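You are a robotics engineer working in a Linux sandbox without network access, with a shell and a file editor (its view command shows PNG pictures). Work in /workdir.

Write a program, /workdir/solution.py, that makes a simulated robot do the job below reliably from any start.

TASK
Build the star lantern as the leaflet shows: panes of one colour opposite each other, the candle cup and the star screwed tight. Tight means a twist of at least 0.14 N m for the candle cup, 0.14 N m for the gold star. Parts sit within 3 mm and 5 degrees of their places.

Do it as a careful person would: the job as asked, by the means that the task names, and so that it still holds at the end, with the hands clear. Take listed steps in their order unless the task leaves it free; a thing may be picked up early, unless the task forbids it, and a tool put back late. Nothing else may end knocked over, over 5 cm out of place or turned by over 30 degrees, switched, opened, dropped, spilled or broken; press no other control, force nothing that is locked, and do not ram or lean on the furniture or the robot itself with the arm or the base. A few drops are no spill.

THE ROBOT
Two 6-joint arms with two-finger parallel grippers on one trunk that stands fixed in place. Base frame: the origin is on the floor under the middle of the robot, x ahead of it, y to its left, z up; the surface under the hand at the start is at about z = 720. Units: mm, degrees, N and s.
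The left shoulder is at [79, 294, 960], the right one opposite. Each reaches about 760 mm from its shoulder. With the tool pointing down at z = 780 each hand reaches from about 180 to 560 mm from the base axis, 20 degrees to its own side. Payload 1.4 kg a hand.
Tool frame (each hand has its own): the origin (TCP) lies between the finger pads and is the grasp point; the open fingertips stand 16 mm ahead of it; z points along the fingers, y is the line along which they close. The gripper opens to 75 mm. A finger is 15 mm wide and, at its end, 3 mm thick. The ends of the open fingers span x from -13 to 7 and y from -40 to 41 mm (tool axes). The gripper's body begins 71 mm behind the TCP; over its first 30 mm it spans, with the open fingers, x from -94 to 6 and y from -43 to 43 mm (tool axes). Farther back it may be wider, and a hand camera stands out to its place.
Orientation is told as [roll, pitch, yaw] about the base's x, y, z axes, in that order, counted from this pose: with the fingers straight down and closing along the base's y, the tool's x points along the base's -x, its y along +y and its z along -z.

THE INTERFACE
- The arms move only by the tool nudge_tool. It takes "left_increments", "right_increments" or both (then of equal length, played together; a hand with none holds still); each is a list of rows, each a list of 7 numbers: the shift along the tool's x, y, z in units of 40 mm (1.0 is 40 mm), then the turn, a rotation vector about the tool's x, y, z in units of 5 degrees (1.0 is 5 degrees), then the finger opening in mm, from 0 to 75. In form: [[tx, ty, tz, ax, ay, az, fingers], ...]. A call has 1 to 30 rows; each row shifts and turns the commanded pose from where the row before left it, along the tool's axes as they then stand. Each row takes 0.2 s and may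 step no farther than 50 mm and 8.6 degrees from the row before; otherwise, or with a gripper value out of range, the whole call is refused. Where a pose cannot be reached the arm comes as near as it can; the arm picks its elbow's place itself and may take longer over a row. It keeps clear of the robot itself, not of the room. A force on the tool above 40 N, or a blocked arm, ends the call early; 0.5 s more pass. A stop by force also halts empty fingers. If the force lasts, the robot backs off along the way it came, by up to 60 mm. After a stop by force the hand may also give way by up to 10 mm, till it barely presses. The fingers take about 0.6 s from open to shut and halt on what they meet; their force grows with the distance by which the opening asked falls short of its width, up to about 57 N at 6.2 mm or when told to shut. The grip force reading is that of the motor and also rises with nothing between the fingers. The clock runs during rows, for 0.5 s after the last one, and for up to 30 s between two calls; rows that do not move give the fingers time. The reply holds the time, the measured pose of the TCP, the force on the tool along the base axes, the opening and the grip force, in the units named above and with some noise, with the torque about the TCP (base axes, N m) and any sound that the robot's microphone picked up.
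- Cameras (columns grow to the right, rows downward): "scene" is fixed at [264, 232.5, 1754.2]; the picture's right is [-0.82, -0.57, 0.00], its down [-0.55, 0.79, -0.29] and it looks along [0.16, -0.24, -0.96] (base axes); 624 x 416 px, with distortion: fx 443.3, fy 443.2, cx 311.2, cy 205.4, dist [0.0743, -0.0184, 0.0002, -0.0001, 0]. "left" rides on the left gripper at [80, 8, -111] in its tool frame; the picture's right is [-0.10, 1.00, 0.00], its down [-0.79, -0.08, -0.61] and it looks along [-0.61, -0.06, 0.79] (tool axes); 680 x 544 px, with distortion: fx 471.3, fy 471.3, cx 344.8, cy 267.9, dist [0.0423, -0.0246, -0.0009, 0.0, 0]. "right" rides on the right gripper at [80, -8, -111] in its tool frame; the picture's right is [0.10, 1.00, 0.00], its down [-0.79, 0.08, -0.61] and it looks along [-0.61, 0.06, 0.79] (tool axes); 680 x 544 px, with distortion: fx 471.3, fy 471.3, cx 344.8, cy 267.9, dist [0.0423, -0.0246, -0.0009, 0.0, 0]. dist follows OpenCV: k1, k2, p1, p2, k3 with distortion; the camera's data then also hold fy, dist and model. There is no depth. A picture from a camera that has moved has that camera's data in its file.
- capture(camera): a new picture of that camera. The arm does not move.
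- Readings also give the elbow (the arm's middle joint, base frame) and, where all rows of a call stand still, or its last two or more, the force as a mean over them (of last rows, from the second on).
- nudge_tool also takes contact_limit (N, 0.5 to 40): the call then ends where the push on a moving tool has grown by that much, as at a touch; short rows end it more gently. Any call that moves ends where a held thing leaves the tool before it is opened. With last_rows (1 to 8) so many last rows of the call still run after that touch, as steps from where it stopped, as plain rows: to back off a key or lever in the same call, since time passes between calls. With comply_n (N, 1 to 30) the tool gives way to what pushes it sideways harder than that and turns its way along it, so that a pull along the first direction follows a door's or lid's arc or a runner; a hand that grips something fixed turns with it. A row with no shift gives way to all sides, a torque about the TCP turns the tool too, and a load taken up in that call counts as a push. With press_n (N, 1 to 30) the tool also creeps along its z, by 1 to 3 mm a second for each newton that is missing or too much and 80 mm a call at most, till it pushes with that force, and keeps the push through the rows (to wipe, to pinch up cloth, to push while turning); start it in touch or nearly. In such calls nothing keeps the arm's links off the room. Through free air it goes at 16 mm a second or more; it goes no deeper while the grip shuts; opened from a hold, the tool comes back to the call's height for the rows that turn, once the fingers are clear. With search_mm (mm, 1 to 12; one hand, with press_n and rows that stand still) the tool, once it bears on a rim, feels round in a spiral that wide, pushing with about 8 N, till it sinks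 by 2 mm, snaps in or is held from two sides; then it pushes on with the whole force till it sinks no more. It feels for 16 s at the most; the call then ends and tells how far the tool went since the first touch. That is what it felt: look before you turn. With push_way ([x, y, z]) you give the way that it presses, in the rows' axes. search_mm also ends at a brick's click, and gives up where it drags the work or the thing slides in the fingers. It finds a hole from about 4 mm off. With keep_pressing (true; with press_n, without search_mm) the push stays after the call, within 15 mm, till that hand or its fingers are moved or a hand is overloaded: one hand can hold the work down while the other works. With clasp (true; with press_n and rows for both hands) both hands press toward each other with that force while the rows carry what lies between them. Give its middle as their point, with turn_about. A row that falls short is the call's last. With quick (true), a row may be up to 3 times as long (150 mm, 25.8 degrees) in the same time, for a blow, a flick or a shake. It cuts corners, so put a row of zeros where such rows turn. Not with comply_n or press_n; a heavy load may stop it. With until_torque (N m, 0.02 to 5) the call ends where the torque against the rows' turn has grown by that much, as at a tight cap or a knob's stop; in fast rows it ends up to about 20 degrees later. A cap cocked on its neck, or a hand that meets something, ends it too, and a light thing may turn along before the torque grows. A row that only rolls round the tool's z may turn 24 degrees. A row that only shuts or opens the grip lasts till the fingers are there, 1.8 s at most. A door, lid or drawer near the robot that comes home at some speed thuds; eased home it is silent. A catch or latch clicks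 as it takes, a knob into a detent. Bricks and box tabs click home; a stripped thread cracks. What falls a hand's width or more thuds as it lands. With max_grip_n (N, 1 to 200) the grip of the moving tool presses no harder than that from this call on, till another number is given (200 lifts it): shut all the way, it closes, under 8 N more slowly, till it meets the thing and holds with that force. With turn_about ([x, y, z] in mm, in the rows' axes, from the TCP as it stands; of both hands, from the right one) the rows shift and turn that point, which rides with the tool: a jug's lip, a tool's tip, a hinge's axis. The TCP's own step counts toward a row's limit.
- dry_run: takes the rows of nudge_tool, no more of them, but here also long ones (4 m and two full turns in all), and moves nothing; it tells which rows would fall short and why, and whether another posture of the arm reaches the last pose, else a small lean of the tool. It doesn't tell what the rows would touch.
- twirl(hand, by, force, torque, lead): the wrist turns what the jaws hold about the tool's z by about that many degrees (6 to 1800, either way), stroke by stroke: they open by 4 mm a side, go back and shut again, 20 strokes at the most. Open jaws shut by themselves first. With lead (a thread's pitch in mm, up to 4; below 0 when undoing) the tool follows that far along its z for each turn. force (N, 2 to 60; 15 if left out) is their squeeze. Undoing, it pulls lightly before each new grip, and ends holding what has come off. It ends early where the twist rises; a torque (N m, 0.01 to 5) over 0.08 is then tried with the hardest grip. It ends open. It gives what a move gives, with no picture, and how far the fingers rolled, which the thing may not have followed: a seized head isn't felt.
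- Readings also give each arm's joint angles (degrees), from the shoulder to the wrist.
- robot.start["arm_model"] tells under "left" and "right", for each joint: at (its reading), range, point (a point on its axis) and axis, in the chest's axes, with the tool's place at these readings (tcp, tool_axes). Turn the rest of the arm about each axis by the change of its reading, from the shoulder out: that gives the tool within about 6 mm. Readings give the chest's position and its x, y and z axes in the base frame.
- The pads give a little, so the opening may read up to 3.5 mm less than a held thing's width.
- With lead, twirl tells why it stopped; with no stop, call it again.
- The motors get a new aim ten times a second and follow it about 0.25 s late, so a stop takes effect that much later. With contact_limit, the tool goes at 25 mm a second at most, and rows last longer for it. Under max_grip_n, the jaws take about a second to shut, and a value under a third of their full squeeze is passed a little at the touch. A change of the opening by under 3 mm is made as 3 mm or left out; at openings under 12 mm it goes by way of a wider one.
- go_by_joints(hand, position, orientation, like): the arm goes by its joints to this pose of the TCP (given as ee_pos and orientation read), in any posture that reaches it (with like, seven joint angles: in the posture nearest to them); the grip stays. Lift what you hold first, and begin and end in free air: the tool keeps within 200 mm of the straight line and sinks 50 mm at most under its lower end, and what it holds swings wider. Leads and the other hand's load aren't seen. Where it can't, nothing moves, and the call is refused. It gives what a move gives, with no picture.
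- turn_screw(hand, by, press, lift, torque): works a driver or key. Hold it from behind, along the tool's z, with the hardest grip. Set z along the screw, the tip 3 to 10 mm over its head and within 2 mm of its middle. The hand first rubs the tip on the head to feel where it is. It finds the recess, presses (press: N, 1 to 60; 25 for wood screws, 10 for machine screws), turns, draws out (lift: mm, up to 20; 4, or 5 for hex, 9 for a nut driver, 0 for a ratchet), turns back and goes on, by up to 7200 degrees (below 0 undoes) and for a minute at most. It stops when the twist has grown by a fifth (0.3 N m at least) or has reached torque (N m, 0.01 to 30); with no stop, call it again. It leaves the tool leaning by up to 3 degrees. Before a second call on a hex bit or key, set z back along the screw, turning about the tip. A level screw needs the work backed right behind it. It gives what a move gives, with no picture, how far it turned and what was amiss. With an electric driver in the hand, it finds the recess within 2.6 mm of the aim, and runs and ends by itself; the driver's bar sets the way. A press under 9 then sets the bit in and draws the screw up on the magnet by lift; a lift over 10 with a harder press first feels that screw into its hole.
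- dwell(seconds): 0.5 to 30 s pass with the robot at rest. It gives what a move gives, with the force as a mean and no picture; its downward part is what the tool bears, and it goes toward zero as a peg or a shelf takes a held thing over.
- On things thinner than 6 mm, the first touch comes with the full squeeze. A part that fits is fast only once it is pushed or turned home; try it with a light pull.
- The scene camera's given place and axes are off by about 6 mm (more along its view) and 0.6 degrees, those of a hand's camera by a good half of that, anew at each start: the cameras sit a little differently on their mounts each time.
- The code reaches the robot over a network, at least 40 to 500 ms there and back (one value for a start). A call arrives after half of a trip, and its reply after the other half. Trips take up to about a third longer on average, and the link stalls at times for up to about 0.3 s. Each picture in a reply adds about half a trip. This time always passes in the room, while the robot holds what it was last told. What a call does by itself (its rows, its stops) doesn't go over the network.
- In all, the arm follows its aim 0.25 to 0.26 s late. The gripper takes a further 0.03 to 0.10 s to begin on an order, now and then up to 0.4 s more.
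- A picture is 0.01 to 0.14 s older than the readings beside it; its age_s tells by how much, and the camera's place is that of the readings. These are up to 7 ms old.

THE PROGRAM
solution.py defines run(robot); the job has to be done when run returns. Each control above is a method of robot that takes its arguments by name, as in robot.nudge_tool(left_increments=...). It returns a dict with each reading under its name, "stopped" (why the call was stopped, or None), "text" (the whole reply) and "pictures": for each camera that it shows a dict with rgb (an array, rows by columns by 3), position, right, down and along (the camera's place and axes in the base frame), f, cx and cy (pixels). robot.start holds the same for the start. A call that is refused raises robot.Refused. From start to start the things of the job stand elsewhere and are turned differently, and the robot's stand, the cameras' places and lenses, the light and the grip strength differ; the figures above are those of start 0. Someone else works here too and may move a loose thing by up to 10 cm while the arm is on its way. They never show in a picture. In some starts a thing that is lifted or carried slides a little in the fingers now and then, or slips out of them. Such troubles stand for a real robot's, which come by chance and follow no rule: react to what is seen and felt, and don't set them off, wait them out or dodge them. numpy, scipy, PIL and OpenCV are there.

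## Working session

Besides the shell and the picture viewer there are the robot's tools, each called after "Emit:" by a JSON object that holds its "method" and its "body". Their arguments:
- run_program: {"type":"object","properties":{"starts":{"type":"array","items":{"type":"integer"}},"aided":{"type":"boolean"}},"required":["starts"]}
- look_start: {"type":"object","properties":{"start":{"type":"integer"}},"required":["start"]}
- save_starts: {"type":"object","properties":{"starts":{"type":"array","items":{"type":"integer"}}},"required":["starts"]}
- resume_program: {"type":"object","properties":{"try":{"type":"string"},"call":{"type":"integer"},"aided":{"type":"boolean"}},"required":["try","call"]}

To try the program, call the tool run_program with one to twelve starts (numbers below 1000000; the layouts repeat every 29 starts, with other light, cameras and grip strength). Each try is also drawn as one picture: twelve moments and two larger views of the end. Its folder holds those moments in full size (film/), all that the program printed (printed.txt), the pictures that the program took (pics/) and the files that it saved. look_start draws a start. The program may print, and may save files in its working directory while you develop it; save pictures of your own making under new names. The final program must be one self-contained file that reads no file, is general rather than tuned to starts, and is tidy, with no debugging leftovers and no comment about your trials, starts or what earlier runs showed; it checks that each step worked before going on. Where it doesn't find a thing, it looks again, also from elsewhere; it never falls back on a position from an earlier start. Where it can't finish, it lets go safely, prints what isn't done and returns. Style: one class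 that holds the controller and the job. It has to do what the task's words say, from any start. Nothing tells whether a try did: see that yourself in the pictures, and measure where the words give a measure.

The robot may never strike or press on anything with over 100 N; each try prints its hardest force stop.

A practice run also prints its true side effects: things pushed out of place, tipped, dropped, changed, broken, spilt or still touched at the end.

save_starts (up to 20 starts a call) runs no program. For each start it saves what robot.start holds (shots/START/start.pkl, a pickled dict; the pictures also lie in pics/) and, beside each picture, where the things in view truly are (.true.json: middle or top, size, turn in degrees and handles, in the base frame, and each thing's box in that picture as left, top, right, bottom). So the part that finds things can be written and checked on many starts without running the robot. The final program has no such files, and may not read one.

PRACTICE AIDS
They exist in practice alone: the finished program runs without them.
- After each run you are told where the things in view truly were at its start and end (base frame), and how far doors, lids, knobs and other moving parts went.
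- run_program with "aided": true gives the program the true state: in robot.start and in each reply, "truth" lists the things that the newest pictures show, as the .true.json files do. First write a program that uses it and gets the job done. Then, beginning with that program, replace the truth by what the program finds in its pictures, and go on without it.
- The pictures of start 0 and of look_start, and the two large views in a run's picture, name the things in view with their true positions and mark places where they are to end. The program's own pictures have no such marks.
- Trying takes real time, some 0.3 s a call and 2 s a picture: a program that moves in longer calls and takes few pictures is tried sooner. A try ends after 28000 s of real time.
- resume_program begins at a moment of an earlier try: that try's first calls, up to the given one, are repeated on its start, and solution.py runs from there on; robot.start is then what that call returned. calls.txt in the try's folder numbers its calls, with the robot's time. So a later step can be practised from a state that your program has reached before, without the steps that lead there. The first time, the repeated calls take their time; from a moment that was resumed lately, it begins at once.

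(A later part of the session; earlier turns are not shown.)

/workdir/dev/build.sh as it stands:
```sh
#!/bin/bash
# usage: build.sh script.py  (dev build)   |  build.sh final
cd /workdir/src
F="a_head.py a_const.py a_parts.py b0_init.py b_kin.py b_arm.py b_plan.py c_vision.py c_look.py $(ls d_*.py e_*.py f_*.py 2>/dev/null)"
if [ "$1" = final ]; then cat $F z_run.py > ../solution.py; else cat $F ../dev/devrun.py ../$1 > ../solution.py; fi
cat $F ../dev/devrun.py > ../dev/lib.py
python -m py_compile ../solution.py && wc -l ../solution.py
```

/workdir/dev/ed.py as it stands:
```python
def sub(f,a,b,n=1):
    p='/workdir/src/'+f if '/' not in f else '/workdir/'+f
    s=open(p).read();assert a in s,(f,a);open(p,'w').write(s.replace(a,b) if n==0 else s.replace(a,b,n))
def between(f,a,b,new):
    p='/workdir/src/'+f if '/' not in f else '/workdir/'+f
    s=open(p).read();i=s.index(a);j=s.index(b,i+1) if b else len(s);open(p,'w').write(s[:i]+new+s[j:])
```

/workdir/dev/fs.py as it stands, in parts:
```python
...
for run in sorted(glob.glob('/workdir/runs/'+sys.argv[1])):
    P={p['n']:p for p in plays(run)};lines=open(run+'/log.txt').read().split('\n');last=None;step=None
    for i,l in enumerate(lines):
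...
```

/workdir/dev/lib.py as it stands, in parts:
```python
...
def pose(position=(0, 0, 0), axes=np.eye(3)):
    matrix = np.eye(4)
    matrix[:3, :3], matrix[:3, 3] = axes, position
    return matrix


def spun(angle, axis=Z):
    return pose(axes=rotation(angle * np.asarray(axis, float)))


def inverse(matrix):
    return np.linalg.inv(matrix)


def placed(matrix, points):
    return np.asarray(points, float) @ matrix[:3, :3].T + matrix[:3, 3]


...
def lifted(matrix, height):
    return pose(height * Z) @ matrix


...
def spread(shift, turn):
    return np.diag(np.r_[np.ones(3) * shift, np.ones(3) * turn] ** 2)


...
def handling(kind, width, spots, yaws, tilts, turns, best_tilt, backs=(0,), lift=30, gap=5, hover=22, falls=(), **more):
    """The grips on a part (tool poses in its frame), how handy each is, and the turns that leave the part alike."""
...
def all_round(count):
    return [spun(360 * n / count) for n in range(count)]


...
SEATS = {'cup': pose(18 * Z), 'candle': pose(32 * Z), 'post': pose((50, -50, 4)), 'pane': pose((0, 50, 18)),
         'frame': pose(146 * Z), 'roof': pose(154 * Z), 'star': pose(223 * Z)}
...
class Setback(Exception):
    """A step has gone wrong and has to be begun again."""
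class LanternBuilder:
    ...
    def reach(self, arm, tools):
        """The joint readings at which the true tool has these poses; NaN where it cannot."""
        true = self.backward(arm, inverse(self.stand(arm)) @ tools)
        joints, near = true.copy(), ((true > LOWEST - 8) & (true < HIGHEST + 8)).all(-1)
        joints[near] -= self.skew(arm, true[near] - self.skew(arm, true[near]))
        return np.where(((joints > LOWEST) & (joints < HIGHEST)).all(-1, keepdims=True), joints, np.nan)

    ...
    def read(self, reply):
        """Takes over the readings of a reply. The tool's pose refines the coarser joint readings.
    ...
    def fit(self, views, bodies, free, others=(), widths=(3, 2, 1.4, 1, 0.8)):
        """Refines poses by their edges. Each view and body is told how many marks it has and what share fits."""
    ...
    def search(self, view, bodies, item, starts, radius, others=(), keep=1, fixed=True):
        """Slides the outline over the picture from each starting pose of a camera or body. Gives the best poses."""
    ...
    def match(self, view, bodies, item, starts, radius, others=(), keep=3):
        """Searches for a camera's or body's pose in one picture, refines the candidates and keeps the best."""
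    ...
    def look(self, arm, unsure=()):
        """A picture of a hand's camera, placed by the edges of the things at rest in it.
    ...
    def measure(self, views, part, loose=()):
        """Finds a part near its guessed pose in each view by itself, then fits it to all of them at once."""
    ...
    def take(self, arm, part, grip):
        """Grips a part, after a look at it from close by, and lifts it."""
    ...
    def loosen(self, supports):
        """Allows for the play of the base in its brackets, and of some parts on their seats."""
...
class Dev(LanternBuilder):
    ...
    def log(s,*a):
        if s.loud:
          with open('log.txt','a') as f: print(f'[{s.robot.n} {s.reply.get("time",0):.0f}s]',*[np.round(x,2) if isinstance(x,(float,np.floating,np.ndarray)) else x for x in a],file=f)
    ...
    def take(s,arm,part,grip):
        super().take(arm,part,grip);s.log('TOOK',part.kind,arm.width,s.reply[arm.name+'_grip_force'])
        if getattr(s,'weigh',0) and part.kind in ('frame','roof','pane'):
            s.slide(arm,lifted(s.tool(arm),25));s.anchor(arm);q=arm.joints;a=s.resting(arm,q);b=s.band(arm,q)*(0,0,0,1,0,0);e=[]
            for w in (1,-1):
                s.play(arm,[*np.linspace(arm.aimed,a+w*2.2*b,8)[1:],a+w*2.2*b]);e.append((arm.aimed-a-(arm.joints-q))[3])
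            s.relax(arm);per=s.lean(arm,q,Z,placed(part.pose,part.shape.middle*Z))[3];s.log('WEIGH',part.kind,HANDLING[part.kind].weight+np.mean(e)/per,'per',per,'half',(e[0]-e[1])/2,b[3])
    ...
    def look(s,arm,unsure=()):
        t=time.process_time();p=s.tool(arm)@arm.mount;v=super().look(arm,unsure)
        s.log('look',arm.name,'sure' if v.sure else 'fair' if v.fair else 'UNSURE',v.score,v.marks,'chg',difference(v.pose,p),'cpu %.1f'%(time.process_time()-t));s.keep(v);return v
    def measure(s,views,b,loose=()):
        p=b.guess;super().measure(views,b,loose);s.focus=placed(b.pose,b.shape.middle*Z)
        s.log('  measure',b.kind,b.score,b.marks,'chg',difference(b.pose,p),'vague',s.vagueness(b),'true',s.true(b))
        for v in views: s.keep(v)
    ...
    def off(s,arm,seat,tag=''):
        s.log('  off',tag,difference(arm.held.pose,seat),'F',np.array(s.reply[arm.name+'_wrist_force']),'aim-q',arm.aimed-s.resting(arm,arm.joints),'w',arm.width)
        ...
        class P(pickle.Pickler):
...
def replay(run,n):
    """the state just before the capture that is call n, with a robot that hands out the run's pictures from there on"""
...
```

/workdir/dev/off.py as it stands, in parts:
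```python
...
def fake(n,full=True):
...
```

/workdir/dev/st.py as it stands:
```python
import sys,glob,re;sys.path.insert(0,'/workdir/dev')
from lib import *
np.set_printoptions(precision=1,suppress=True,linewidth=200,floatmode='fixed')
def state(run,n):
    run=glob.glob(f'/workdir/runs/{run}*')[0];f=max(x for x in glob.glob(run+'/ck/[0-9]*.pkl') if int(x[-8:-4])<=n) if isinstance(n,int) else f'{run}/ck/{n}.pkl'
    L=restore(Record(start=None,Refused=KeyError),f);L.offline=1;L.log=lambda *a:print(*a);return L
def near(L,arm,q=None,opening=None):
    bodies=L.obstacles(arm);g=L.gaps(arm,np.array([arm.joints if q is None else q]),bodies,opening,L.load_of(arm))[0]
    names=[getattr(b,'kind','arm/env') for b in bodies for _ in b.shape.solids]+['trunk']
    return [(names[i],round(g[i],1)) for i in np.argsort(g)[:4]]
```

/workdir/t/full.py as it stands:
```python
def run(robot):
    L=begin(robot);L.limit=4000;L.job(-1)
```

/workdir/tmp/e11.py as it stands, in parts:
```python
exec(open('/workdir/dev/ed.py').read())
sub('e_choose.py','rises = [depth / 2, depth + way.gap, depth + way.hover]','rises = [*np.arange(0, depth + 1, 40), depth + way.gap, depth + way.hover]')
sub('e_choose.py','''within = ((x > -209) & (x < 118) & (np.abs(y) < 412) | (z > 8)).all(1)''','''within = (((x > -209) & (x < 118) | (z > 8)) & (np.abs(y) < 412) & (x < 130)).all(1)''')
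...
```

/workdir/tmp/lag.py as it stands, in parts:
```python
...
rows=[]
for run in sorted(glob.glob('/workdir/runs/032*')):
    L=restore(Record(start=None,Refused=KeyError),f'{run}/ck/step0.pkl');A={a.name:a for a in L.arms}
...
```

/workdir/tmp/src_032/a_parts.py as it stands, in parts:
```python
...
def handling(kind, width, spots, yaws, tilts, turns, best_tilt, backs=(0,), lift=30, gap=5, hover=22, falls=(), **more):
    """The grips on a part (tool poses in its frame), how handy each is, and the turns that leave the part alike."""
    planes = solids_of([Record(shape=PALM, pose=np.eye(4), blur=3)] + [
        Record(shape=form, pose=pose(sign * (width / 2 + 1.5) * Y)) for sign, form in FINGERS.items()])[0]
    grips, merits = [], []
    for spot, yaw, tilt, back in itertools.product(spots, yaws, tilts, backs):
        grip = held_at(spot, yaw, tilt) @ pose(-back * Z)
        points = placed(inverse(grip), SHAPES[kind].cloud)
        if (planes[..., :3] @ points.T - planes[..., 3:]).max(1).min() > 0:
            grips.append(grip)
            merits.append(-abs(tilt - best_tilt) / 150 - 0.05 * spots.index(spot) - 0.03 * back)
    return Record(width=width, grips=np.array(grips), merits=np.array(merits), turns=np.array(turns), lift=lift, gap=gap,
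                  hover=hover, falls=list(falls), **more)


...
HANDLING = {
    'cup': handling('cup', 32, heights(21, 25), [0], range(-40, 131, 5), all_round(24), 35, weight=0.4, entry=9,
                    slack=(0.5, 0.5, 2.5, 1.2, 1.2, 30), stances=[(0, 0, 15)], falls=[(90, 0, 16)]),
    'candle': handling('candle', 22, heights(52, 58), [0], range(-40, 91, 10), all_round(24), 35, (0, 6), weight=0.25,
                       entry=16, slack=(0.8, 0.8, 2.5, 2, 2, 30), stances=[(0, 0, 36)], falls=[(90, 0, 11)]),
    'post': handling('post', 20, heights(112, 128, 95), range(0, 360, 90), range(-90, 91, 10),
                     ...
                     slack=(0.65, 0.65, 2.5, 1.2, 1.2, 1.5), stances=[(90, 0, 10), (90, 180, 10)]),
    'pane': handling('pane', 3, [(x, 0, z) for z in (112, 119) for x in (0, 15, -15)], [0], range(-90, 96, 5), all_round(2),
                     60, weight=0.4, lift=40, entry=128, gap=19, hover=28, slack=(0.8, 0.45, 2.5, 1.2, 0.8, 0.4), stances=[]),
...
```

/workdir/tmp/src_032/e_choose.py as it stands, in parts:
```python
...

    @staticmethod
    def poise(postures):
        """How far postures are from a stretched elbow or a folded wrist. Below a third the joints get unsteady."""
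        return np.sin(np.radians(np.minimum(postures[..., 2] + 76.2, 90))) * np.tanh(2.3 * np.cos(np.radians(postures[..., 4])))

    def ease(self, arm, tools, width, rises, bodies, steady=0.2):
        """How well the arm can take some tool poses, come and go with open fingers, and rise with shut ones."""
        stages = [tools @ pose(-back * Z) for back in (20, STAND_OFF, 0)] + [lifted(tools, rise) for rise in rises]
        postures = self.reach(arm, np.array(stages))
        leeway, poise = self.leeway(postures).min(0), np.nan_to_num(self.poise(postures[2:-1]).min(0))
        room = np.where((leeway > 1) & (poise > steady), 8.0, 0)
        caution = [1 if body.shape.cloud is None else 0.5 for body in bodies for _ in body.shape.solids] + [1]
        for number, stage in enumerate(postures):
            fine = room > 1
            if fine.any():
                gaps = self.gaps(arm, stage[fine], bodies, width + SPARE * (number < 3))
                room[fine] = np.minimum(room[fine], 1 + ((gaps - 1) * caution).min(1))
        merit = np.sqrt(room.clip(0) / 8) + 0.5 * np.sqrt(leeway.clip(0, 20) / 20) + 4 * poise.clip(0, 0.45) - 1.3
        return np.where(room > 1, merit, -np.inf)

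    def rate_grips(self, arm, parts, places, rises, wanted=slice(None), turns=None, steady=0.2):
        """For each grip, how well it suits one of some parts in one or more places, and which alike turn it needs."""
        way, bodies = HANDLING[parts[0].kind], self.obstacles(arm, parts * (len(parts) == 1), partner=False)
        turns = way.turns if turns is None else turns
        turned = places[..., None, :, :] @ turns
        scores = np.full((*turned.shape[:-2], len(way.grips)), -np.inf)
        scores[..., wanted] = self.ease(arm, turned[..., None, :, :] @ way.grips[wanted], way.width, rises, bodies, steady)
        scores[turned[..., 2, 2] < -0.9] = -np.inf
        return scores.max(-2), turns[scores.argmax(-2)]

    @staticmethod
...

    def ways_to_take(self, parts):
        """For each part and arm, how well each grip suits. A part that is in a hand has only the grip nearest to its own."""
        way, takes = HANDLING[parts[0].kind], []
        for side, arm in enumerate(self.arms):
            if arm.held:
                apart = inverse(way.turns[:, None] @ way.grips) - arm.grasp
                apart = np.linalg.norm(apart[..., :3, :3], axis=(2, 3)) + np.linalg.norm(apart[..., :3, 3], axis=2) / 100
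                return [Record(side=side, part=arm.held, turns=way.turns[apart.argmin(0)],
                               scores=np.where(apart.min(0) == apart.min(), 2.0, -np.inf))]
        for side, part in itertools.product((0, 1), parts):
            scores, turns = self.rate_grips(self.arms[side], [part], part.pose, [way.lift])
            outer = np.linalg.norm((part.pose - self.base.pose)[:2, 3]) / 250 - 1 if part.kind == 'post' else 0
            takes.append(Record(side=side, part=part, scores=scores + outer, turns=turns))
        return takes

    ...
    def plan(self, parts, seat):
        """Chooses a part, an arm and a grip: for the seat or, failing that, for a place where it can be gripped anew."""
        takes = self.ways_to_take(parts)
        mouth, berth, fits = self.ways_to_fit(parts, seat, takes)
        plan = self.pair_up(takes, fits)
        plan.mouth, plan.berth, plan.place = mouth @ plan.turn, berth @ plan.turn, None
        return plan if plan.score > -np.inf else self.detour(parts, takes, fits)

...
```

View /workdir/tmp/m.png

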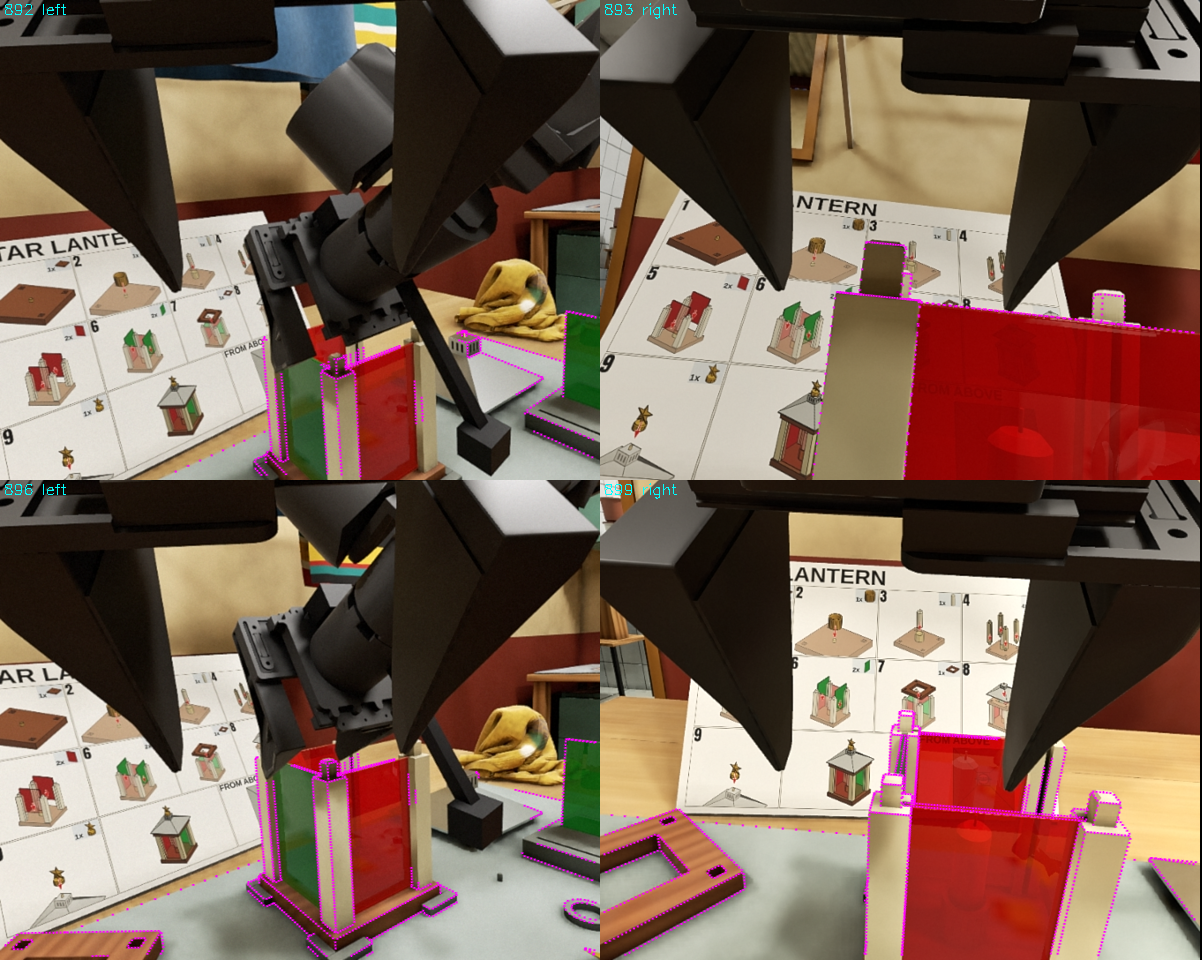

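```bash
cd /workdir; cat > tmp/a.py <<'E'
exec(open('/workdir/dev/st.py').read())
turns={8:-90,9:90,10:0,11:180}
for run in sorted(glob.glob('/workdir/runs/032*')):
    lines=open(run+'/log.txt').read().split('\n');step=None;looks=[]
    for l in lines:
        m=re.match(r'\[(\d+) ',l)
        if not m: continue
        n=int(m[1])
        if ' STEP ' in l: step=int(l.split()[3])
        if 'LETGO' in l or 'SWUNG' in l or ' obs ' in l: looks=[];last=l
        if ' look ' in l: looks.append((n,l.split()[3]))
        if 'SEAT pane' in l and step in turns:
            L=replay(run,looks[0][0]);L.log=lambda *a:0
            seat=spun(turns[step])@SEATS['pane'];posts=[p for p in L.posts if np.linalg.norm((p.seat-seat)[:2,3])<60]
            pane=[p for p in L.panes if p.seat is None and np.linalg.norm((p.pose-L.base.pose)[:2,3])<90][0]
            pane.pose=L.base.pose@seat
            t=time.process_time()
            views=[L.look(a,[pane]) for a in L.arms];out=[]
            for p in posts:
                p.guess=L.base.pose@p.seat;p.spread=spread(0.3,(2.5,2.5,1.5));L.measure(views,p)
                top=placed(inverse(L.base.pose@seat),placed(p.pose,142*Z));out.append((top[:2],round(p.score,2),p.marks))
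            print(run[-2:],step,n,'spread %.1f'%(abs(out[0][0][0]-out[1][0][0])-100),*out[0],*out[1],[(v.fair,round(v.score,2),v.marks) for v in views],'%.1fs'%(time.process_time()-t),re.sub(r' +',' ',re.search(r'\[[^s]*?\]',last)[0])[:22])
E
python tmp/a.py 2>&1 | sed 's/np.float64//g; s/np.True_/T/g; s/np.False_/F/g; s/True/T/g' | cut -c1-190
```

```text
29 8 752 spread -1.4 [-49.7   0.7] 0.75 91 [48.9  0.2] 0.73 134 [(T, (0.7), 701), (False, 0.0, 0)] 1.1s [ 0.5 -1.3 -14.51 0.21
29 9 814 spread 3.6 [49.4 -0.6] 0.66 245 [-54.2  -0.9] 0.69 284 [(T, (0.7), 616), (T, (0.74), 705)] 1.5s [ -2.18 0.37 -131.12 -
29 10 899 spread 1.4 [-50.5   0.1] 0.81 188 [50.9 -0.5] 0.75 81 [(T, (0.81), 294), (T, (0.76), 260)] 1.4s [ -1.8 -2.12 -131.68 -
30 8 616 spread -0.4 [48.6 -1.0] 0.61 115 [-51.0  -1.0] 0.74 91 [(T, (0.65), 463), (False, 0.0, 0)] 0.8s [ 0.34 -0.45 -4.45 -0.
30 9 683 spread 4.7 [49.6 -0.8] 0.64 173 [-55.1  -0.4] 0.71 204 [(T, (0.68), 494), (T, (0.76), 359)] 1.3s [ -1.19 0.36 -119.62 0
30 10 759 spread -0.6 [49.2 -0.1] 0.8 88 [-50.2  -0.4] 0.71 163 [(T, (0.72), 223), (T, (0.68), 220)] 1.2s [ 1.42 -0.62 -119.03 0
30 11 837 spread 0.7 [-50.3  -0.2] 0.77 163 [50.4  0.3] 0.58 188 [(T, (0.62), 528), (T, (0.73), 415)] 1.4s [ -0.93 -1.67 -129.5 -
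31 8 697 spread -0.1 [-49.9  -1.6] 0.73 99 [50.0 -0.9] 0.74 116 [(T, (0.7), 408), (False, 0.0, 0)] 0.8s [-3.52 -0.38 -1.96 -0.
31 9 750 spread 1.4 [50.7  0.6] 0.6 116 [-50.7   0.4] 0.56 298 [(T, (0.69), 603), (T, (0.59), 629)] 1.5s [ -2.64 -2.96 -130.33 
31 10 815 spread 0.7 [-50.5  -0.1] 0.79 183 [50.2 -0.2] 0.79 71 [(T, (0.8), 272), (T, (0.79), 226)] 1.4s [ -3.38 -1.84 -131.4 -
32 8 599 spread 0.7 [-49.5   1.0] 0.81 113 [51.2 -2.7] 0.68 64 [(T, (0.7), 367), (False, 0.0, 0)] 0.8s [-0.67 -0.7 -4.67 -0. 
32 9 666 spread 1.6 [50.5 -0.7] 0.68 97 [-51.1   0.2] 0.66 190 [(T, (0.75), 282), (T, (0.72), 477)] 1.4s [ -1.85 -1.66 -129.86 
32 10 740 spread 3.7 [-50.0   0.5] 0.82 157 [53.7 -2.7] 0.75 62 [(T, (0.86), 242), (T, (0.74), 152)] 1.3s [ 0.72 -0.94 -118.9 0.
33 8 667 spread -3.2 [48.8 -0.3] 0.87 137 [-48.0   0.5] 0.71 126 [(T, (0.72), 672), (T, (0.61), 44)] 1.0s [-0.65 -0.42 -4.27 0.4
33 9 731 spread -9.3 [-55.2  -1.3] 0.63 229 [35.5 -4.1] 0.47 176 [(T, (0.7), 656), (T, (0.58), 444)] 1.3s [ -1.18 0.25 -118.47 -
33 10 791 spread 0.4 [50.2 -0.3] 0.76 105 [-50.3  -0.4] 0.74 188 [(T, (0.78), 414), (T, (0.67), 358)] 1.3s [ -1.83 -0.28 -130.67 
33 11 848 spread 0.3 [50.3 -0.6] 0.71 180 [-50.0  -0.5] 0.8 179 [(T, (0.68), 477), (T, (0.7), 450)] 1.4s [ -3.04 -1.68 -130.82 
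39 8 1443 spread 0.5 [-51.3  -0.7] 0.7 119 [49.2 -0.7] 0.67 126 [(T, (0.65), 469), (T, (0.72), 92)] 1.1s [ 2.32 0.72 -1.64 -0.0
39 9 1597 spread -0.3 [-50.2  -0.3] 0.71 93 [49.5  0.3] 0.54 75 [(T, (0.7), 639), (T, (0.61), 21)] 1.0s [ 2.41 5.45 -8.27 1.64
40 8 659 spread -0.9 [-49.5  -0.2] 0.79 121 [49.5 -0.8] 0.74 130 [(T, (0.72), 472), (T, (0.58), 28)] 1.1s [-0.82 0.19 -4.55 -0.0
40 9 736 spread 1.2 [-52.4   0.0] 0.69 250 [48.9 -2.3] 0.52 163 [(T, (0.7), 682), (T, (0.75), 408)] 1.4s [ -0.95 1.02 -118.69 0
40 10 789 spread 1.5 [50.7 -0.2] 0.79 112 [-50.7  -0.1] 0.77 193 [(T, (0.72), 240), (T, (0.74), 358)] 1.3s [ -0.54 -0.5 -131.28 -
40 11 846 spread 11.7 [-62.0  -2.0] 0.73 147 [49.7  0.3] 0.25 188 [(F, (0.38), 559), (F, (0.27), 488)] 2.0s [ -3.91 -1.48 -122.8 -
50 8 812 spread -0.6 [49.7 -2.1] 0.71 123 [-49.7  -1.1] 0.58 101 [(T, (0.69), 429), (T, (0.32), 36)] 1.0s [-0.11 0.52 -3.79 -0.2
50 9 882 spread -0.1 [50.3  0.1] 0.69 44 [-49.7   0.5] 0.7 102 [(T, (0.76), 694), (False, 0.0, 0)] 1.0s [-0.05 -0.27 -4.28 0.3
50 10 951 spread 16.1 [55.2  2.6] 0.76 90 [-60.9   0.0] 0.85 207 [(F, (0.66), 253), (T, (0.76), 247)] 1.4s [ -1.25 -2.55 -115.97 
50 11 1013 spread 3.4 [-53.8  -0.1] 0.27 123 [49.5  3.9] 0.36 161 [(T, (0.53), 330), (F, (0.29), 333)] 1.7s [ 0.45 -2.62 -120.05 -
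55 8 665 spread -0.5 [-50.2  -0.3] 0.79 165 [49.3 -0.5] 0.72 125 [(T, (0.7), 450), (T, (0.76), 96)] 1.0s [ 0.39 0.46 -3.74 0.1 
55 9 792 spread 0.7 [-49.7   0.2] 0.69 110 [51.0 -0.0] 0.64 65 [(T, (0.72), 837), (T, (0.79), 24)] 1.2s [ 0.74 -1.86 -5.81 0.2
55 10 842 spread 0.4 [50.4  0.3] 0.79 135 [-50.0   0.5] 0.73 192 [(T, (0.67), 620), (T, (0.73), 405)] 1.5s [ -0.74 0.28 -130.07 0
55 11 889 spread 1.0 [51.3 -0.4] 0.7 196 [-49.7  -0.2] 0.78 167 [(T, (0.67), 350), (T, (0.7), 510)] 1.4s [ -1.31 -0.78 -129.83 
57 8 857 spread 2.2 [-50.1   0.1] 0.78 167 [52.1  5.0] 0.71 113 [(T, (0.69), 464), (T, (0.77), 91)] 1.0s [ 0.34 -0.92 -3.81 0. 
```

```bash
cd /workdir; python - <<'E'
s=open('tmp/a.py').read()
a=s.index("            for p in posts:");b=s.index("            print(run")
s=s[:a]+"""            pane.guess=pane.pose;pane.spread=spread((1,1,2),(0.7,0.7,3));L.measure(views,pane,L.loosen(posts))
            for p in posts:
                top=placed(inverse(L.base.pose@seat),placed(p.pose,142*Z));out.append((top[:2],round(p.score,2),p.marks))
"""+s[b:]
open('tmp/a2.py','w').write(s)
E
python tmp/a2.py 2>&1 | sed 's/np.float64//g; s/np.True_/T/g; s/np.False_/F/g; s/True/T/g' | cut -c1-75
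```

```text
29 8 752 spread -0.6 [-49.9   0.8] 0.77 91 [49.5  0.6] 0.72 134 [(T, (0.73)
29 9 814 spread -0.1 [49.4 -0.7] 0.67 245 [-50.4  -1.1] 0.65 279 [(T, (0.75
29 10 899 spread 0.8 [-50.2   0.2] 0.81 188 [50.6 -0.5] 0.72 83 [(T, (0.81)
30 8 616 spread -0.1 [49.5 -0.3] 0.65 118 [-50.4  -0.3] 0.72 91 [(T, (0.66)
30 9 683 spread -0.4 [49.4 -0.3] 0.57 82 [-50.2  -0.2] 0.71 200 [(T, (0.7),
30 10 759 spread -0.3 [49.8 -0.2] 0.8 88 [-49.9  -0.2] 0.71 163 [(T, (0.75)
30 11 837 spread 0.5 [-50.1  -0.5] 0.75 162 [50.3  0.2] 0.62 188 [(T, (0.62
31 8 697 spread 0.2 [-50.5  -0.5] 0.7 98 [49.7 -0.3] 0.76 116 [(T, (0.71), 
31 9 750 spread 0.8 [50.3  0.6] 0.6 116 [-50.4   0.3] 0.68 266 [(T, (0.73),
31 10 815 spread 0.2 [-50.0   0.0] 0.79 183 [50.2 -0.3] 0.77 71 [(T, (0.82)
32 8 599 spread 0.7 [-49.7   1.0] 0.79 112 [51.0 -1.1] 0.68 64 [(T, (0.7), 
32 9 666 spread 1.1 [50.5 -1.0] 0.67 95 [-50.6   0.1] 0.71 150 [(T, (0.76),
32 10 740 spread 0.2 [-50.2   0.4] 0.82 157 [50.0 -0.4] 0.8 73 [(T, (0.88),
33 8 667 spread -1.8 [49.7  0.3] 0.87 137 [-48.5   0.6] 0.73 126 [(T, (0.73
33 9 731 spread 2.4 [-53.4  -0.9] 0.61 201 [49.0 -0.3] 0.77 71 [(T, (0.76),
33 10 791 spread 0.3 [50.2 -0.3] 0.76 103 [-50.1  -0.1] 0.73 188 [(T, (0.79
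33 11 848 spread 0.3 [50.3 -0.5] 0.72 183 [-50.0  -0.3] 0.8 179 [(T, (0.69)
39 8 1443 spread 0.5 [-51.0  -0.5] 0.73 119 [49.4 -0.1] 0.67 127 [(T, (0.66
39 9 1597 spread -0.6 [-50.0  -0.2] 0.72 93 [49.4  0.3] 0.54 75 [(T, (0.7),
40 8 659 spread -0.4 [-50.1  -0.1] 0.79 122 [49.5  0.0] 0.74 129 [(T, (0.73
40 9 736 spread 1.1 [-51.3   0.1] 0.67 248 [49.8 -0.0] 0.65 59 [(T, (0.76),
40 10 789 spread 0.7 [50.1 -0.1] 0.8 109 [-50.6   0.1] 0.77 192 [(T, (0.75)
40 11 846 spread -0.8 [-49.3   1.7] 0.33 149 [49.9  0.6] 0.2 178 [(F, (0.27
50 8 812 spread -0.2 [50.0 -0.4] 0.7 123 [-49.8   0.2] 0.66 100 [(T, (0.68)
50 9 882 spread -0.1 [50.0 -0.2] 0.68 44 [-49.9   0.2] 0.71 101 [(T, (0.77)
50 10 951 spread 2.3 [50.6  0.0] 0.43 95 [-51.7   0.0] 0.36 178 [(F, (0.29)
50 11 1013 spread 0.3 [-50.2  -1.5] 0.39 56 [50.1  0.3] 0.14 183 [(T, (0.46
55 8 665 spread -0.2 [-50.4   0.3] 0.79 165 [49.4  0.0] 0.71 125 [(T, (0.7)
55 9 792 spread 0.6 [-49.7   0.1] 0.68 112 [50.9 -0.1] 0.64 65 [(T, (0.71),
55 10 842 spread 0.2 [50.2  0.2] 0.79 135 [-50.0   0.2] 0.74 194 [(T, (0.69
55 11 889 spread 1.1 [51.3 -0.5] 0.69 195 [-49.8  -0.3] 0.78 168 [(T, (0.66
57 8 857 spread -0.3 [-50.6   0.1] 0.78 166 [49.1 -0.3] 0.75 131 [(T, (0.72
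```

```bash
cd /workdir; grep -E "STEP 1[01]|TOOK pane|look right|grasp" runs/032_start55/log.txt | awk '/STEP 10/{f=1} f' | head -12 | cut -c1-100; python dev/sv.py 032_start55 -802,-809,-850,-857 0 600 2 2>&1 | tail -1
```

```text
[797 1759s] STEP 10 the left green pane cpu 136 MB 168
[801 1767s] look right sure 0.65 289 chg [ 0.83  1.03  0.01  0.51 -0.17 -0.18] cpu 0.3
[809 1781s]   grasp 0.86 86 chg [ 1.33  0.23  1.96  0.06 -0.92  0.14] w 2.0
[809 1781s] TOOK pane 2.0 53.0
[813 1791s] look right UNSURE 0.0 0 chg [0. 0. 0. 0. 0. 0.] cpu 0.2
[817 1801s] look right UNSURE 0.0 0 chg [0. 0. 0. 0. 0. 0.] cpu 0.2
[822 1809s] look right UNSURE 0.0 0 chg [0. 0. 0. 0. 0. 0.] cpu 0.1
[826 1816s] look right UNSURE 0.0 0 chg [0. 0. 0. 0. 0. 0.] cpu 0.1
[831 1823s] look right UNSURE 0.0 0 chg [0. 0. 0. 0. 0. 0.] cpu 0.2
[842 1848s] look right sure 0.64 407 chg [ 0.94 -1.9  -0.44  0.15  0.01  0.04] cpu 0.4
[848 1869s] STEP 11 the right green pane cpu 144 MB 168
[851 1875s] look right fair 0.82 106 chg [-0.05  0.78 -0.16  0.62 -0.11 -0.24] cpu 0.3
FileNotFoundError: [Errno 2] No such file or directory: '/workdir/runs/032_start55/v/0802.pkl'
```

```bash
cd /workdir; python dev/sv.py 032_start55 801,809,851,857 0 600 2 2>&1 | tail -1
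```

```text
(no output)
```

View /workdir/tmp/m.png

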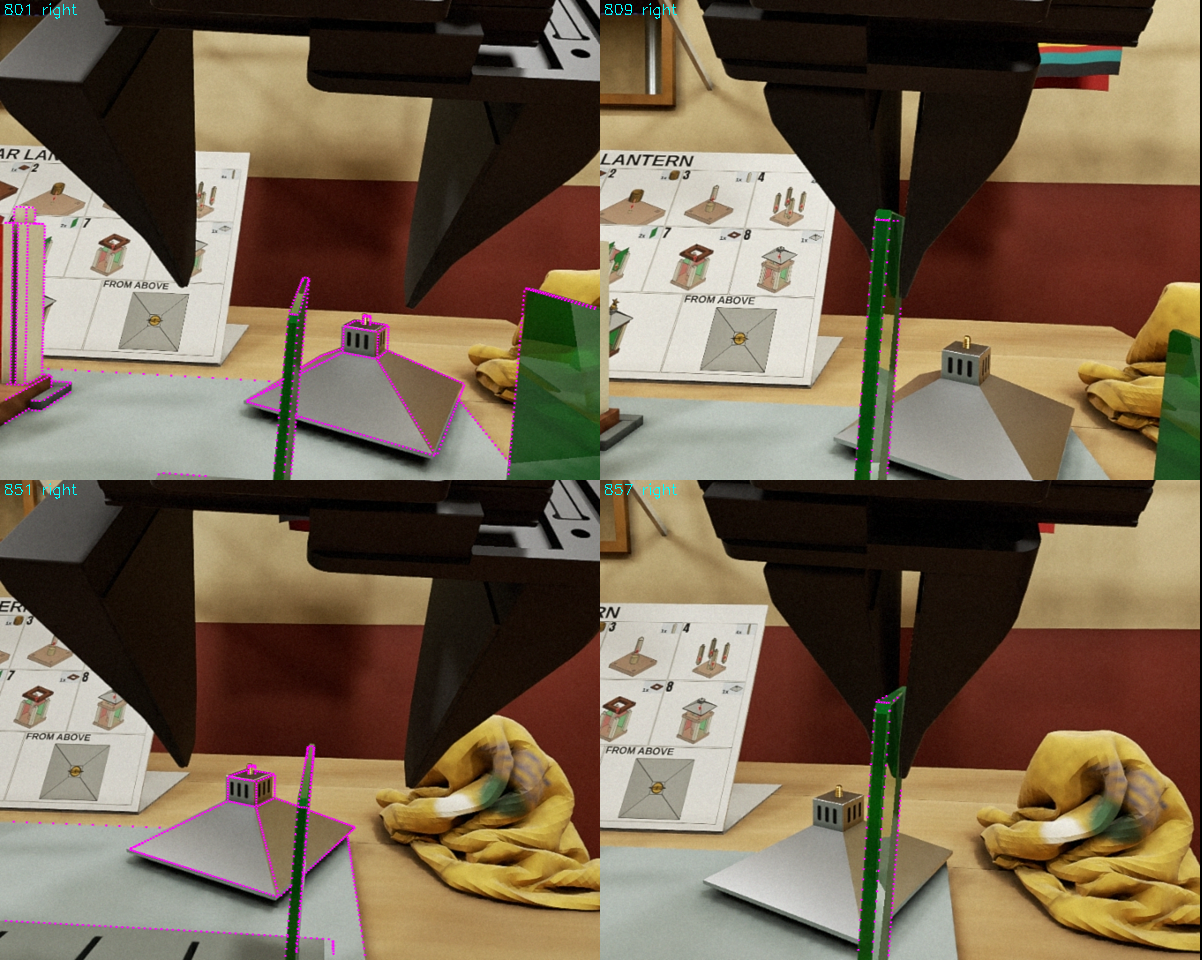

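```bash
cd /workdir; cat dev/off.py; cat > tmp/a.py <<'E'
exec(open('/workdir/dev/st.py').read())
import lib
H=handling('pane', 3, [(x, 0, z) for z in (112, 119,104,96) for x in (0, 15, -15,28,-28)], [0], range(-90, 96, 5), all_round(2),60)
from collections import defaultdict
d=defaultdict(list)
for g in H.grips: d[tuple(g[[0,2],3].round().astype(int).tolist())].append(int(round(np.degrees(np.arctan2(g[0,2],-g[2,2])))))
for k,v in d.items(): print(k,min(v),max(v),len(v))
E
python tmp/a.py
```

```text
exec(open('/workdir/dev/lib.py').read())
import json
def truth(n):
    seen={}
    for c in('scene','left','right'):
        for t in json.load(open(f'/workdir/shots/{n}/pics/000_{c}.true.json'))['things']: seen[(t['name'],tuple(t['centre']))]=t
    return list(seen.values())
def fake(n,full=True):
    st=pickle.load(open(f'/workdir/shots/{n}/start.pkl','rb'))
    L=LanternBuilder(Record(start=st,capture=lambda camera:st))
    if not full: return L
    th=truth(n);p=min((t['centre'] for t in th if t['name']=='grooved post'),key=lambda c:c[1]);B=np.array([p[0]+130,p[1]-200,729])
    L.board,L.base=L.add('board',pose(B)),L.add('base',pose(B))
    L.posts=[L.add('post',pose(B)@s) for s in POST_RACK];L.panes=[L.add('pane',pose(B)@s) for s in PANE_RACK]
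    for t in th:
        k=KIND.get(t['name'])
        if k in('cup','candle','frame','roof','star'):
            R=rotation([0,0,t['yaw']])@rotation([t['tilt'] if k=='star' else 0,0,0])
            setattr(L,k,L.add(k,pose(np.array(t['centre'])-R[:,2]*t['size'][2]/2+(k=='star')*1.2*Z,R)))
    for p,c in zip(L.panes,('red','green')*2): p.colour=c
    for a in L.arms: a.joints=a.home.copy()
    return L
(0, 112) -90 95 38
(15, 112) -90 60 31
(-15, 112) -60 95 32
(28, 112) -90 65 32
(-28, 112) -40 95 28
(0, 119) -90 95 38
(15, 119) -90 70 33
(-15, 119) -70 95 34
(28, 119) -90 70 33
(-28, 119) -45 95 29
(0, 104) -90 95 38
(15, 104) -90 55 30
(-15, 104) -45 95 29
(28, 104) -90 55 30
(-28, 104) -30 95 26
(0, 96) -90 95 38
(15, 96) -90 50 29
(-15, 96) -30 95 26
(28, 96) -90 50 29
(-28, 96) -25 95 25
```

```bash
cd /workdir; python - <<'E'
exec(open('/workdir/dev/ed.py').read())
import inspect;print(open('/workdir/dev/ed.py').read())
between('e_choose.py','''    @staticmethod
    def approaches(part):''','''    def ways_to_take(self, parts):''','''    @staticmethod
    def approaches(part):
        """The ways onto a seat: where the part meets the lantern and where it is let go, in the seat's frame, and a cost.

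        A pane that cannot be held all the way slides the rest. One that cannot be held upright is set in leaning.
        """
        mouth = pose(HANDLING[part.kind].entry * Z)
        ways = [(mouth, np.eye(4), 0)]
        if part.kind == 'pane':
            ways += [(mouth, pose(height * Z), height / 80) for height in (8, 16, 24, 32, 45, 65, 90)]
            ways += [(mouth @ spun(lean, X),) * 2 + (4 + abs(lean) / 10,) for lean in (*range(8, 37, 4), -8, -12, -16)]
        return ways

    def ways_to_fit(self, parts, seat, takes):
        """For each arm, how well each grip suits the seat, by the best approach that one of the takes allows, if any."""
        part, options = parts[0], []
        way, turns = HANDLING[part.kind], np.array(all_round(12)) if part.kind == 'star' else None
        for steady in (0.33, 0.2) if part.kind == 'pane' else [0.2]:
            for mouth, berth, cost in self.approaches(part):
                depth = mouth[2, 3] - berth[2, 3]
                rises = [*np.arange(0, depth + 1, 40), depth + way.gap, depth + way.hover]
                fits = [self.rate_grips(arm, parts, seat @ berth, rises, turns=turns, steady=steady) for arm in self.arms]
                score = max((fits[take.side][0] + np.maximum(take.scores, -50) + way.merits).max() for take in takes)
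                options.append((max(score, max(fit[0].max() for fit in fits) - 99) - cost + 30 * steady, mouth, berth, fits))
        score, *best = max(options, key=lambda option: option[0])
        if score == -np.inf:
            raise Setback(f'the seat of the {part.kind} is out of reach')
        return best

''')
sub('a_parts.py',"[(x, 0, z) for z in (112, 119) for x in (0, 15, -15)], [0], range(-90, 96, 5)","[(x, 0, z) for z in (110, 102, 118) for x in (0, 15, -15)], [0], range(-90, 96, 5)")
sub('a_parts.py',"0.05 * spots.index(spot)","0.3 * spots.index(spot) / (len(spots) + 3)")
E
dev/build.sh t/full.py; cat > tmp/a.py <<'E'
exec(open('/workdir/dev/off.py').read())
np.set_printoptions(precision=0,suppress=True,linewidth=200,floatmode='fixed')
for n in (9,0,3,1,4,26,10,25):
    L=fake(n)
    for i,p in enumerate(L.posts): p.seat=spun(90*i)@SEATS['post'];p.pose=L.base.pose@p.seat
    L.cup.pose=L.base.pose@SEATS['cup'];L.candle.pose=L.base.pose@SEATS['candle']
    out=[];t=time.process_time()
    for col,turn in (('red',-90),('red',90),('green',0),('green',180)):
        seat=spun(turn)@SEATS['pane']
        try: P=L.plan([p for p in L.panes if p.colour==col and p.seat is None],L.base.pose@seat)
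        except Setback as e: out.append(str(e));continue
        q=L.reach(P.arm,lifted(L.base.pose@seat@P.mouth,19)@P.grip);z=P.grip[:3,2]
        out.append(f"{P.arm.name[0]} {P.score:.1f} {P.grip[[0,2],3]} t{np.degrees(np.arccos(-z[2])):.0f} h{P.berth[2,3]:.0f} l{np.degrees(np.arccos(P.berth[2,2])):.0f} e{q[2]:.0f} y{q[4]:.0f}")
        P.part.seat=seat;P.part.pose=L.base.pose@seat
    print(n,L.base.pose[:2,3],' | '.join(out),'%.0fs'%(time.process_time()-t))
E
python tmp/a.py
```

```text
def sub(f,a,b,n=1):
    p='/workdir/src/'+f if '/' not in f else '/workdir/'+f
    s=open(p).read();assert a in s,(f,a);open(p,'w').write(s.replace(a,b) if n==0 else s.replace(a,b,n))
def between(f,a,b,new):
    p='/workdir/src/'+f if '/' not in f else '/workdir/'+f
    s=open(p).read();i=s.index(a);j=s.index(b,i+1) if b else len(s);open(p,'w').write(s[:i]+new+s[j:])

2163 ../solution.py
9 [510.  10.] r 3.7 [ 15. 110.] t50 h128 l12 e-46 y39 | r 3.8 [ 15. 110.] t45 h0 l0 e-37 y37 | r 3.7 [  0. 110.] t50 h24 l0 e-45 y-33 | r 3.8 [ 15. 110.] t45 h0 l0 e-25 y-24 17s
0 [560.  10.] r 3.7 [  0. 102.] t60 h128 l16 e-45 y49 | r 3.7 [ 15. 110.] t60 h16 l0 e-37 y52 | r 3.9 [  0. 110.] t60 h32 l0 e-41 y-37 | r 3.8 [ 15. 110.] t50 h8 l0 e-33 y-24 12s
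3 [560.  60.] l 3.7 [  0. 110.] t70 h128 l12 e-42 y-65 | r 3.5 [ 15. 110.] t60 h16 l0 e-47 y49 | l 3.0 [  0. 118.] t70 h32 l0 e14 y26 | r 3.7 [ 15. 110.] t55 h8 l0 e-38 y-30 12s
1 [610. -40.] r 3.9 [  0. 110.] t65 h128 l24 e-40 y57 | r 3.5 [  0. 110.] t75 h45 l0 e-35 y71 | r 3.9 [  0. 110.] t60 h32 l0 e-43 y-31 | r 3.7 [ 15. 110.] t55 h8 l0 e-31 y-20 9s
4 [610. -90.] r 3.9 [  0. 110.] t65 h128 l24 e-40 y60 | r 2.8 [  0. 102.] t75 h45 l0 e-40 y74 | r 3.8 [ 15. 110.] t60 h16 l0 e-32 y-26 | r 3.8 [ 15. 110.] t50 h8 l0 e-32 y-14 9s
26 [ 610. -140.] r 3.9 [ 15. 110.] t60 h128 l24 e-43 y57 | r 3.8 [ 15. 110.] t60 h128 l8 e-37 y59 | r 3.7 [ 15. 110.] t55 h8 l0 e-31 y-20 | r 3.8 [ 15. 110.] t45 h0 l0 e-37 y-9 7s
10 [660. -90.] r 3.8 [  0. 110.] t60 h128 l32 e-46 y54 | r 4.0 [  0. 110.] t65 h128 l16 e-35 y61 | r 3.8 [  0. 110.] t65 h32 l0 e-38 y-26 | r 3.8 [ 15. 110.] t60 h16 l0 e-33 y-16 5s
25 [660.  10.] r 3.9 [  0. 110.] t65 h128 l36 e-41 y51 | r 3.8 [  0. 110.] t75 h128 l12 e-36 y65 | r 3.5 [-15. 110.] t75 h45 l0 e-47 y-38 | r 3.8 [  0. 110.] t65 h32 l0 e-38 y-26 6s
```

```bash
cd /workdir; python - <<'E'
exec(open('/workdir/dev/ed.py').read())
sub('e_choose.py',"(4 + abs(lean) / 10,) for lean in (*range(8, 37, 4), -8, -12, -16)]","(2 + abs(lean) / 4,) for lean in (*range(8, 37, 4), -8, -12, -16)]")
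between('e_choose.py','''        part, options = parts[0], []''','''    def ways_to_take(self, parts):''','''        part, best = parts[0], (-np.inf,)
        way, turns = HANDLING[part.kind], np.array(all_round(12)) if part.kind == 'star' else None
        for (steady, risk), (mouth, berth, cost) in itertools.product(
                ((0.33, 0), (0.2, 12)) if part.kind == 'pane' else [(0.2, 0)], self.approaches(part)):
            if best[0] < 4.2 - cost - risk:
                depth = mouth[2, 3] - berth[2, 3]
                rises = [*np.arange(0, depth + 1, 40), depth + way.gap, depth + way.hover]
                fits = [self.rate_grips(arm, parts, seat @ berth, rises, turns=turns, steady=steady) for arm in self.arms]
                direct = max((take.scores + fits[take.side][0] + way.merits).max() for take in takes)
                score = max(direct, max(scores.max() for scores, _ in fits) - 99) - cost - risk
                best = max(best, (score, mouth, berth, fits), key=lambda entry: entry[0])
        if best[0] == -np.inf:
            raise Setback(f'the seat of the {part.kind} is out of reach')
        return best[1:]

''')
E
dev/build.sh t/full.py; python tmp/a.py
```

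```text
2164 ../solution.py
9 [510.  10.] r 3.7 [ 15. 110.] t50 h128 l12 e-46 y39 | r 3.8 [ 15. 110.] t45 h0 l0 e-37 y37 | r 3.7 [  0. 110.] t50 h24 l0 e-45 y-33 | r 3.8 [ 15. 110.] t45 h0 l0 e-25 y-24 3s
0 [560.  10.] l 3.1 [  0. 110.] t70 h128 l12 e-42 y-62 | r 3.7 [ 15. 110.] t60 h16 l0 e-37 y52 | r 3.9 [  0. 110.] t60 h32 l0 e-41 y-37 | r 3.8 [ 15. 110.] t50 h8 l0 e-33 y-24 2s
3 [560.  60.] l 3.7 [  0. 110.] t70 h128 l12 e-42 y-65 | r 3.5 [ 15. 110.] t60 h16 l0 e-47 y49 | l 3.0 [  0. 118.] t70 h32 l0 e14 y26 | r 3.7 [ 15. 110.] t55 h8 l0 e-38 y-30 3s
1 [610. -40.] r 3.3 [  0. 110.] t75 h128 l20 e-45 y68 | r 3.5 [  0. 110.] t75 h45 l0 e-35 y71 | r 3.9 [  0. 110.] t60 h32 l0 e-43 y-31 | r 3.7 [ 15. 110.] t55 h8 l0 e-31 y-20 2s
4 [610. -90.] r 3.9 [  0. 110.] t65 h128 l24 e-40 y60 | r 2.8 [  0. 102.] t75 h45 l0 e-40 y74 | r 3.8 [ 15. 110.] t60 h16 l0 e-32 y-26 | r 3.8 [ 15. 110.] t50 h8 l0 e-32 y-14 2s
26 [ 610. -140.] r 3.9 [ 15. 110.] t60 h128 l24 e-43 y57 | r 3.8 [ 15. 110.] t60 h128 l8 e-37 y59 | r 3.7 [ 15. 110.] t55 h8 l0 e-31 y-20 | r 3.8 [ 15. 110.] t45 h0 l0 e-37 y-9 2s
10 [660. -90.] r 3.8 [  0. 110.] t60 h128 l32 e-46 y54 | r 3.5 [  0. 102.] t70 h128 l12 e-43 y67 | r 3.8 [  0. 110.] t65 h32 l0 e-38 y-26 | r 3.8 [ 15. 110.] t60 h16 l0 e-33 y-16 2s
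25 [660.  10.] r 3.3 [-15. 110.] t70 h128 l32 e-50 y59 | r 3.2 [  0. 110.] t80 h128 l8 e-37 y70 | r 3.5 [-15. 110.] t75 h45 l0 e-47 y-38 | r 3.8 [  0. 110.] t65 h32 l0 e-38 y-26 2s
```

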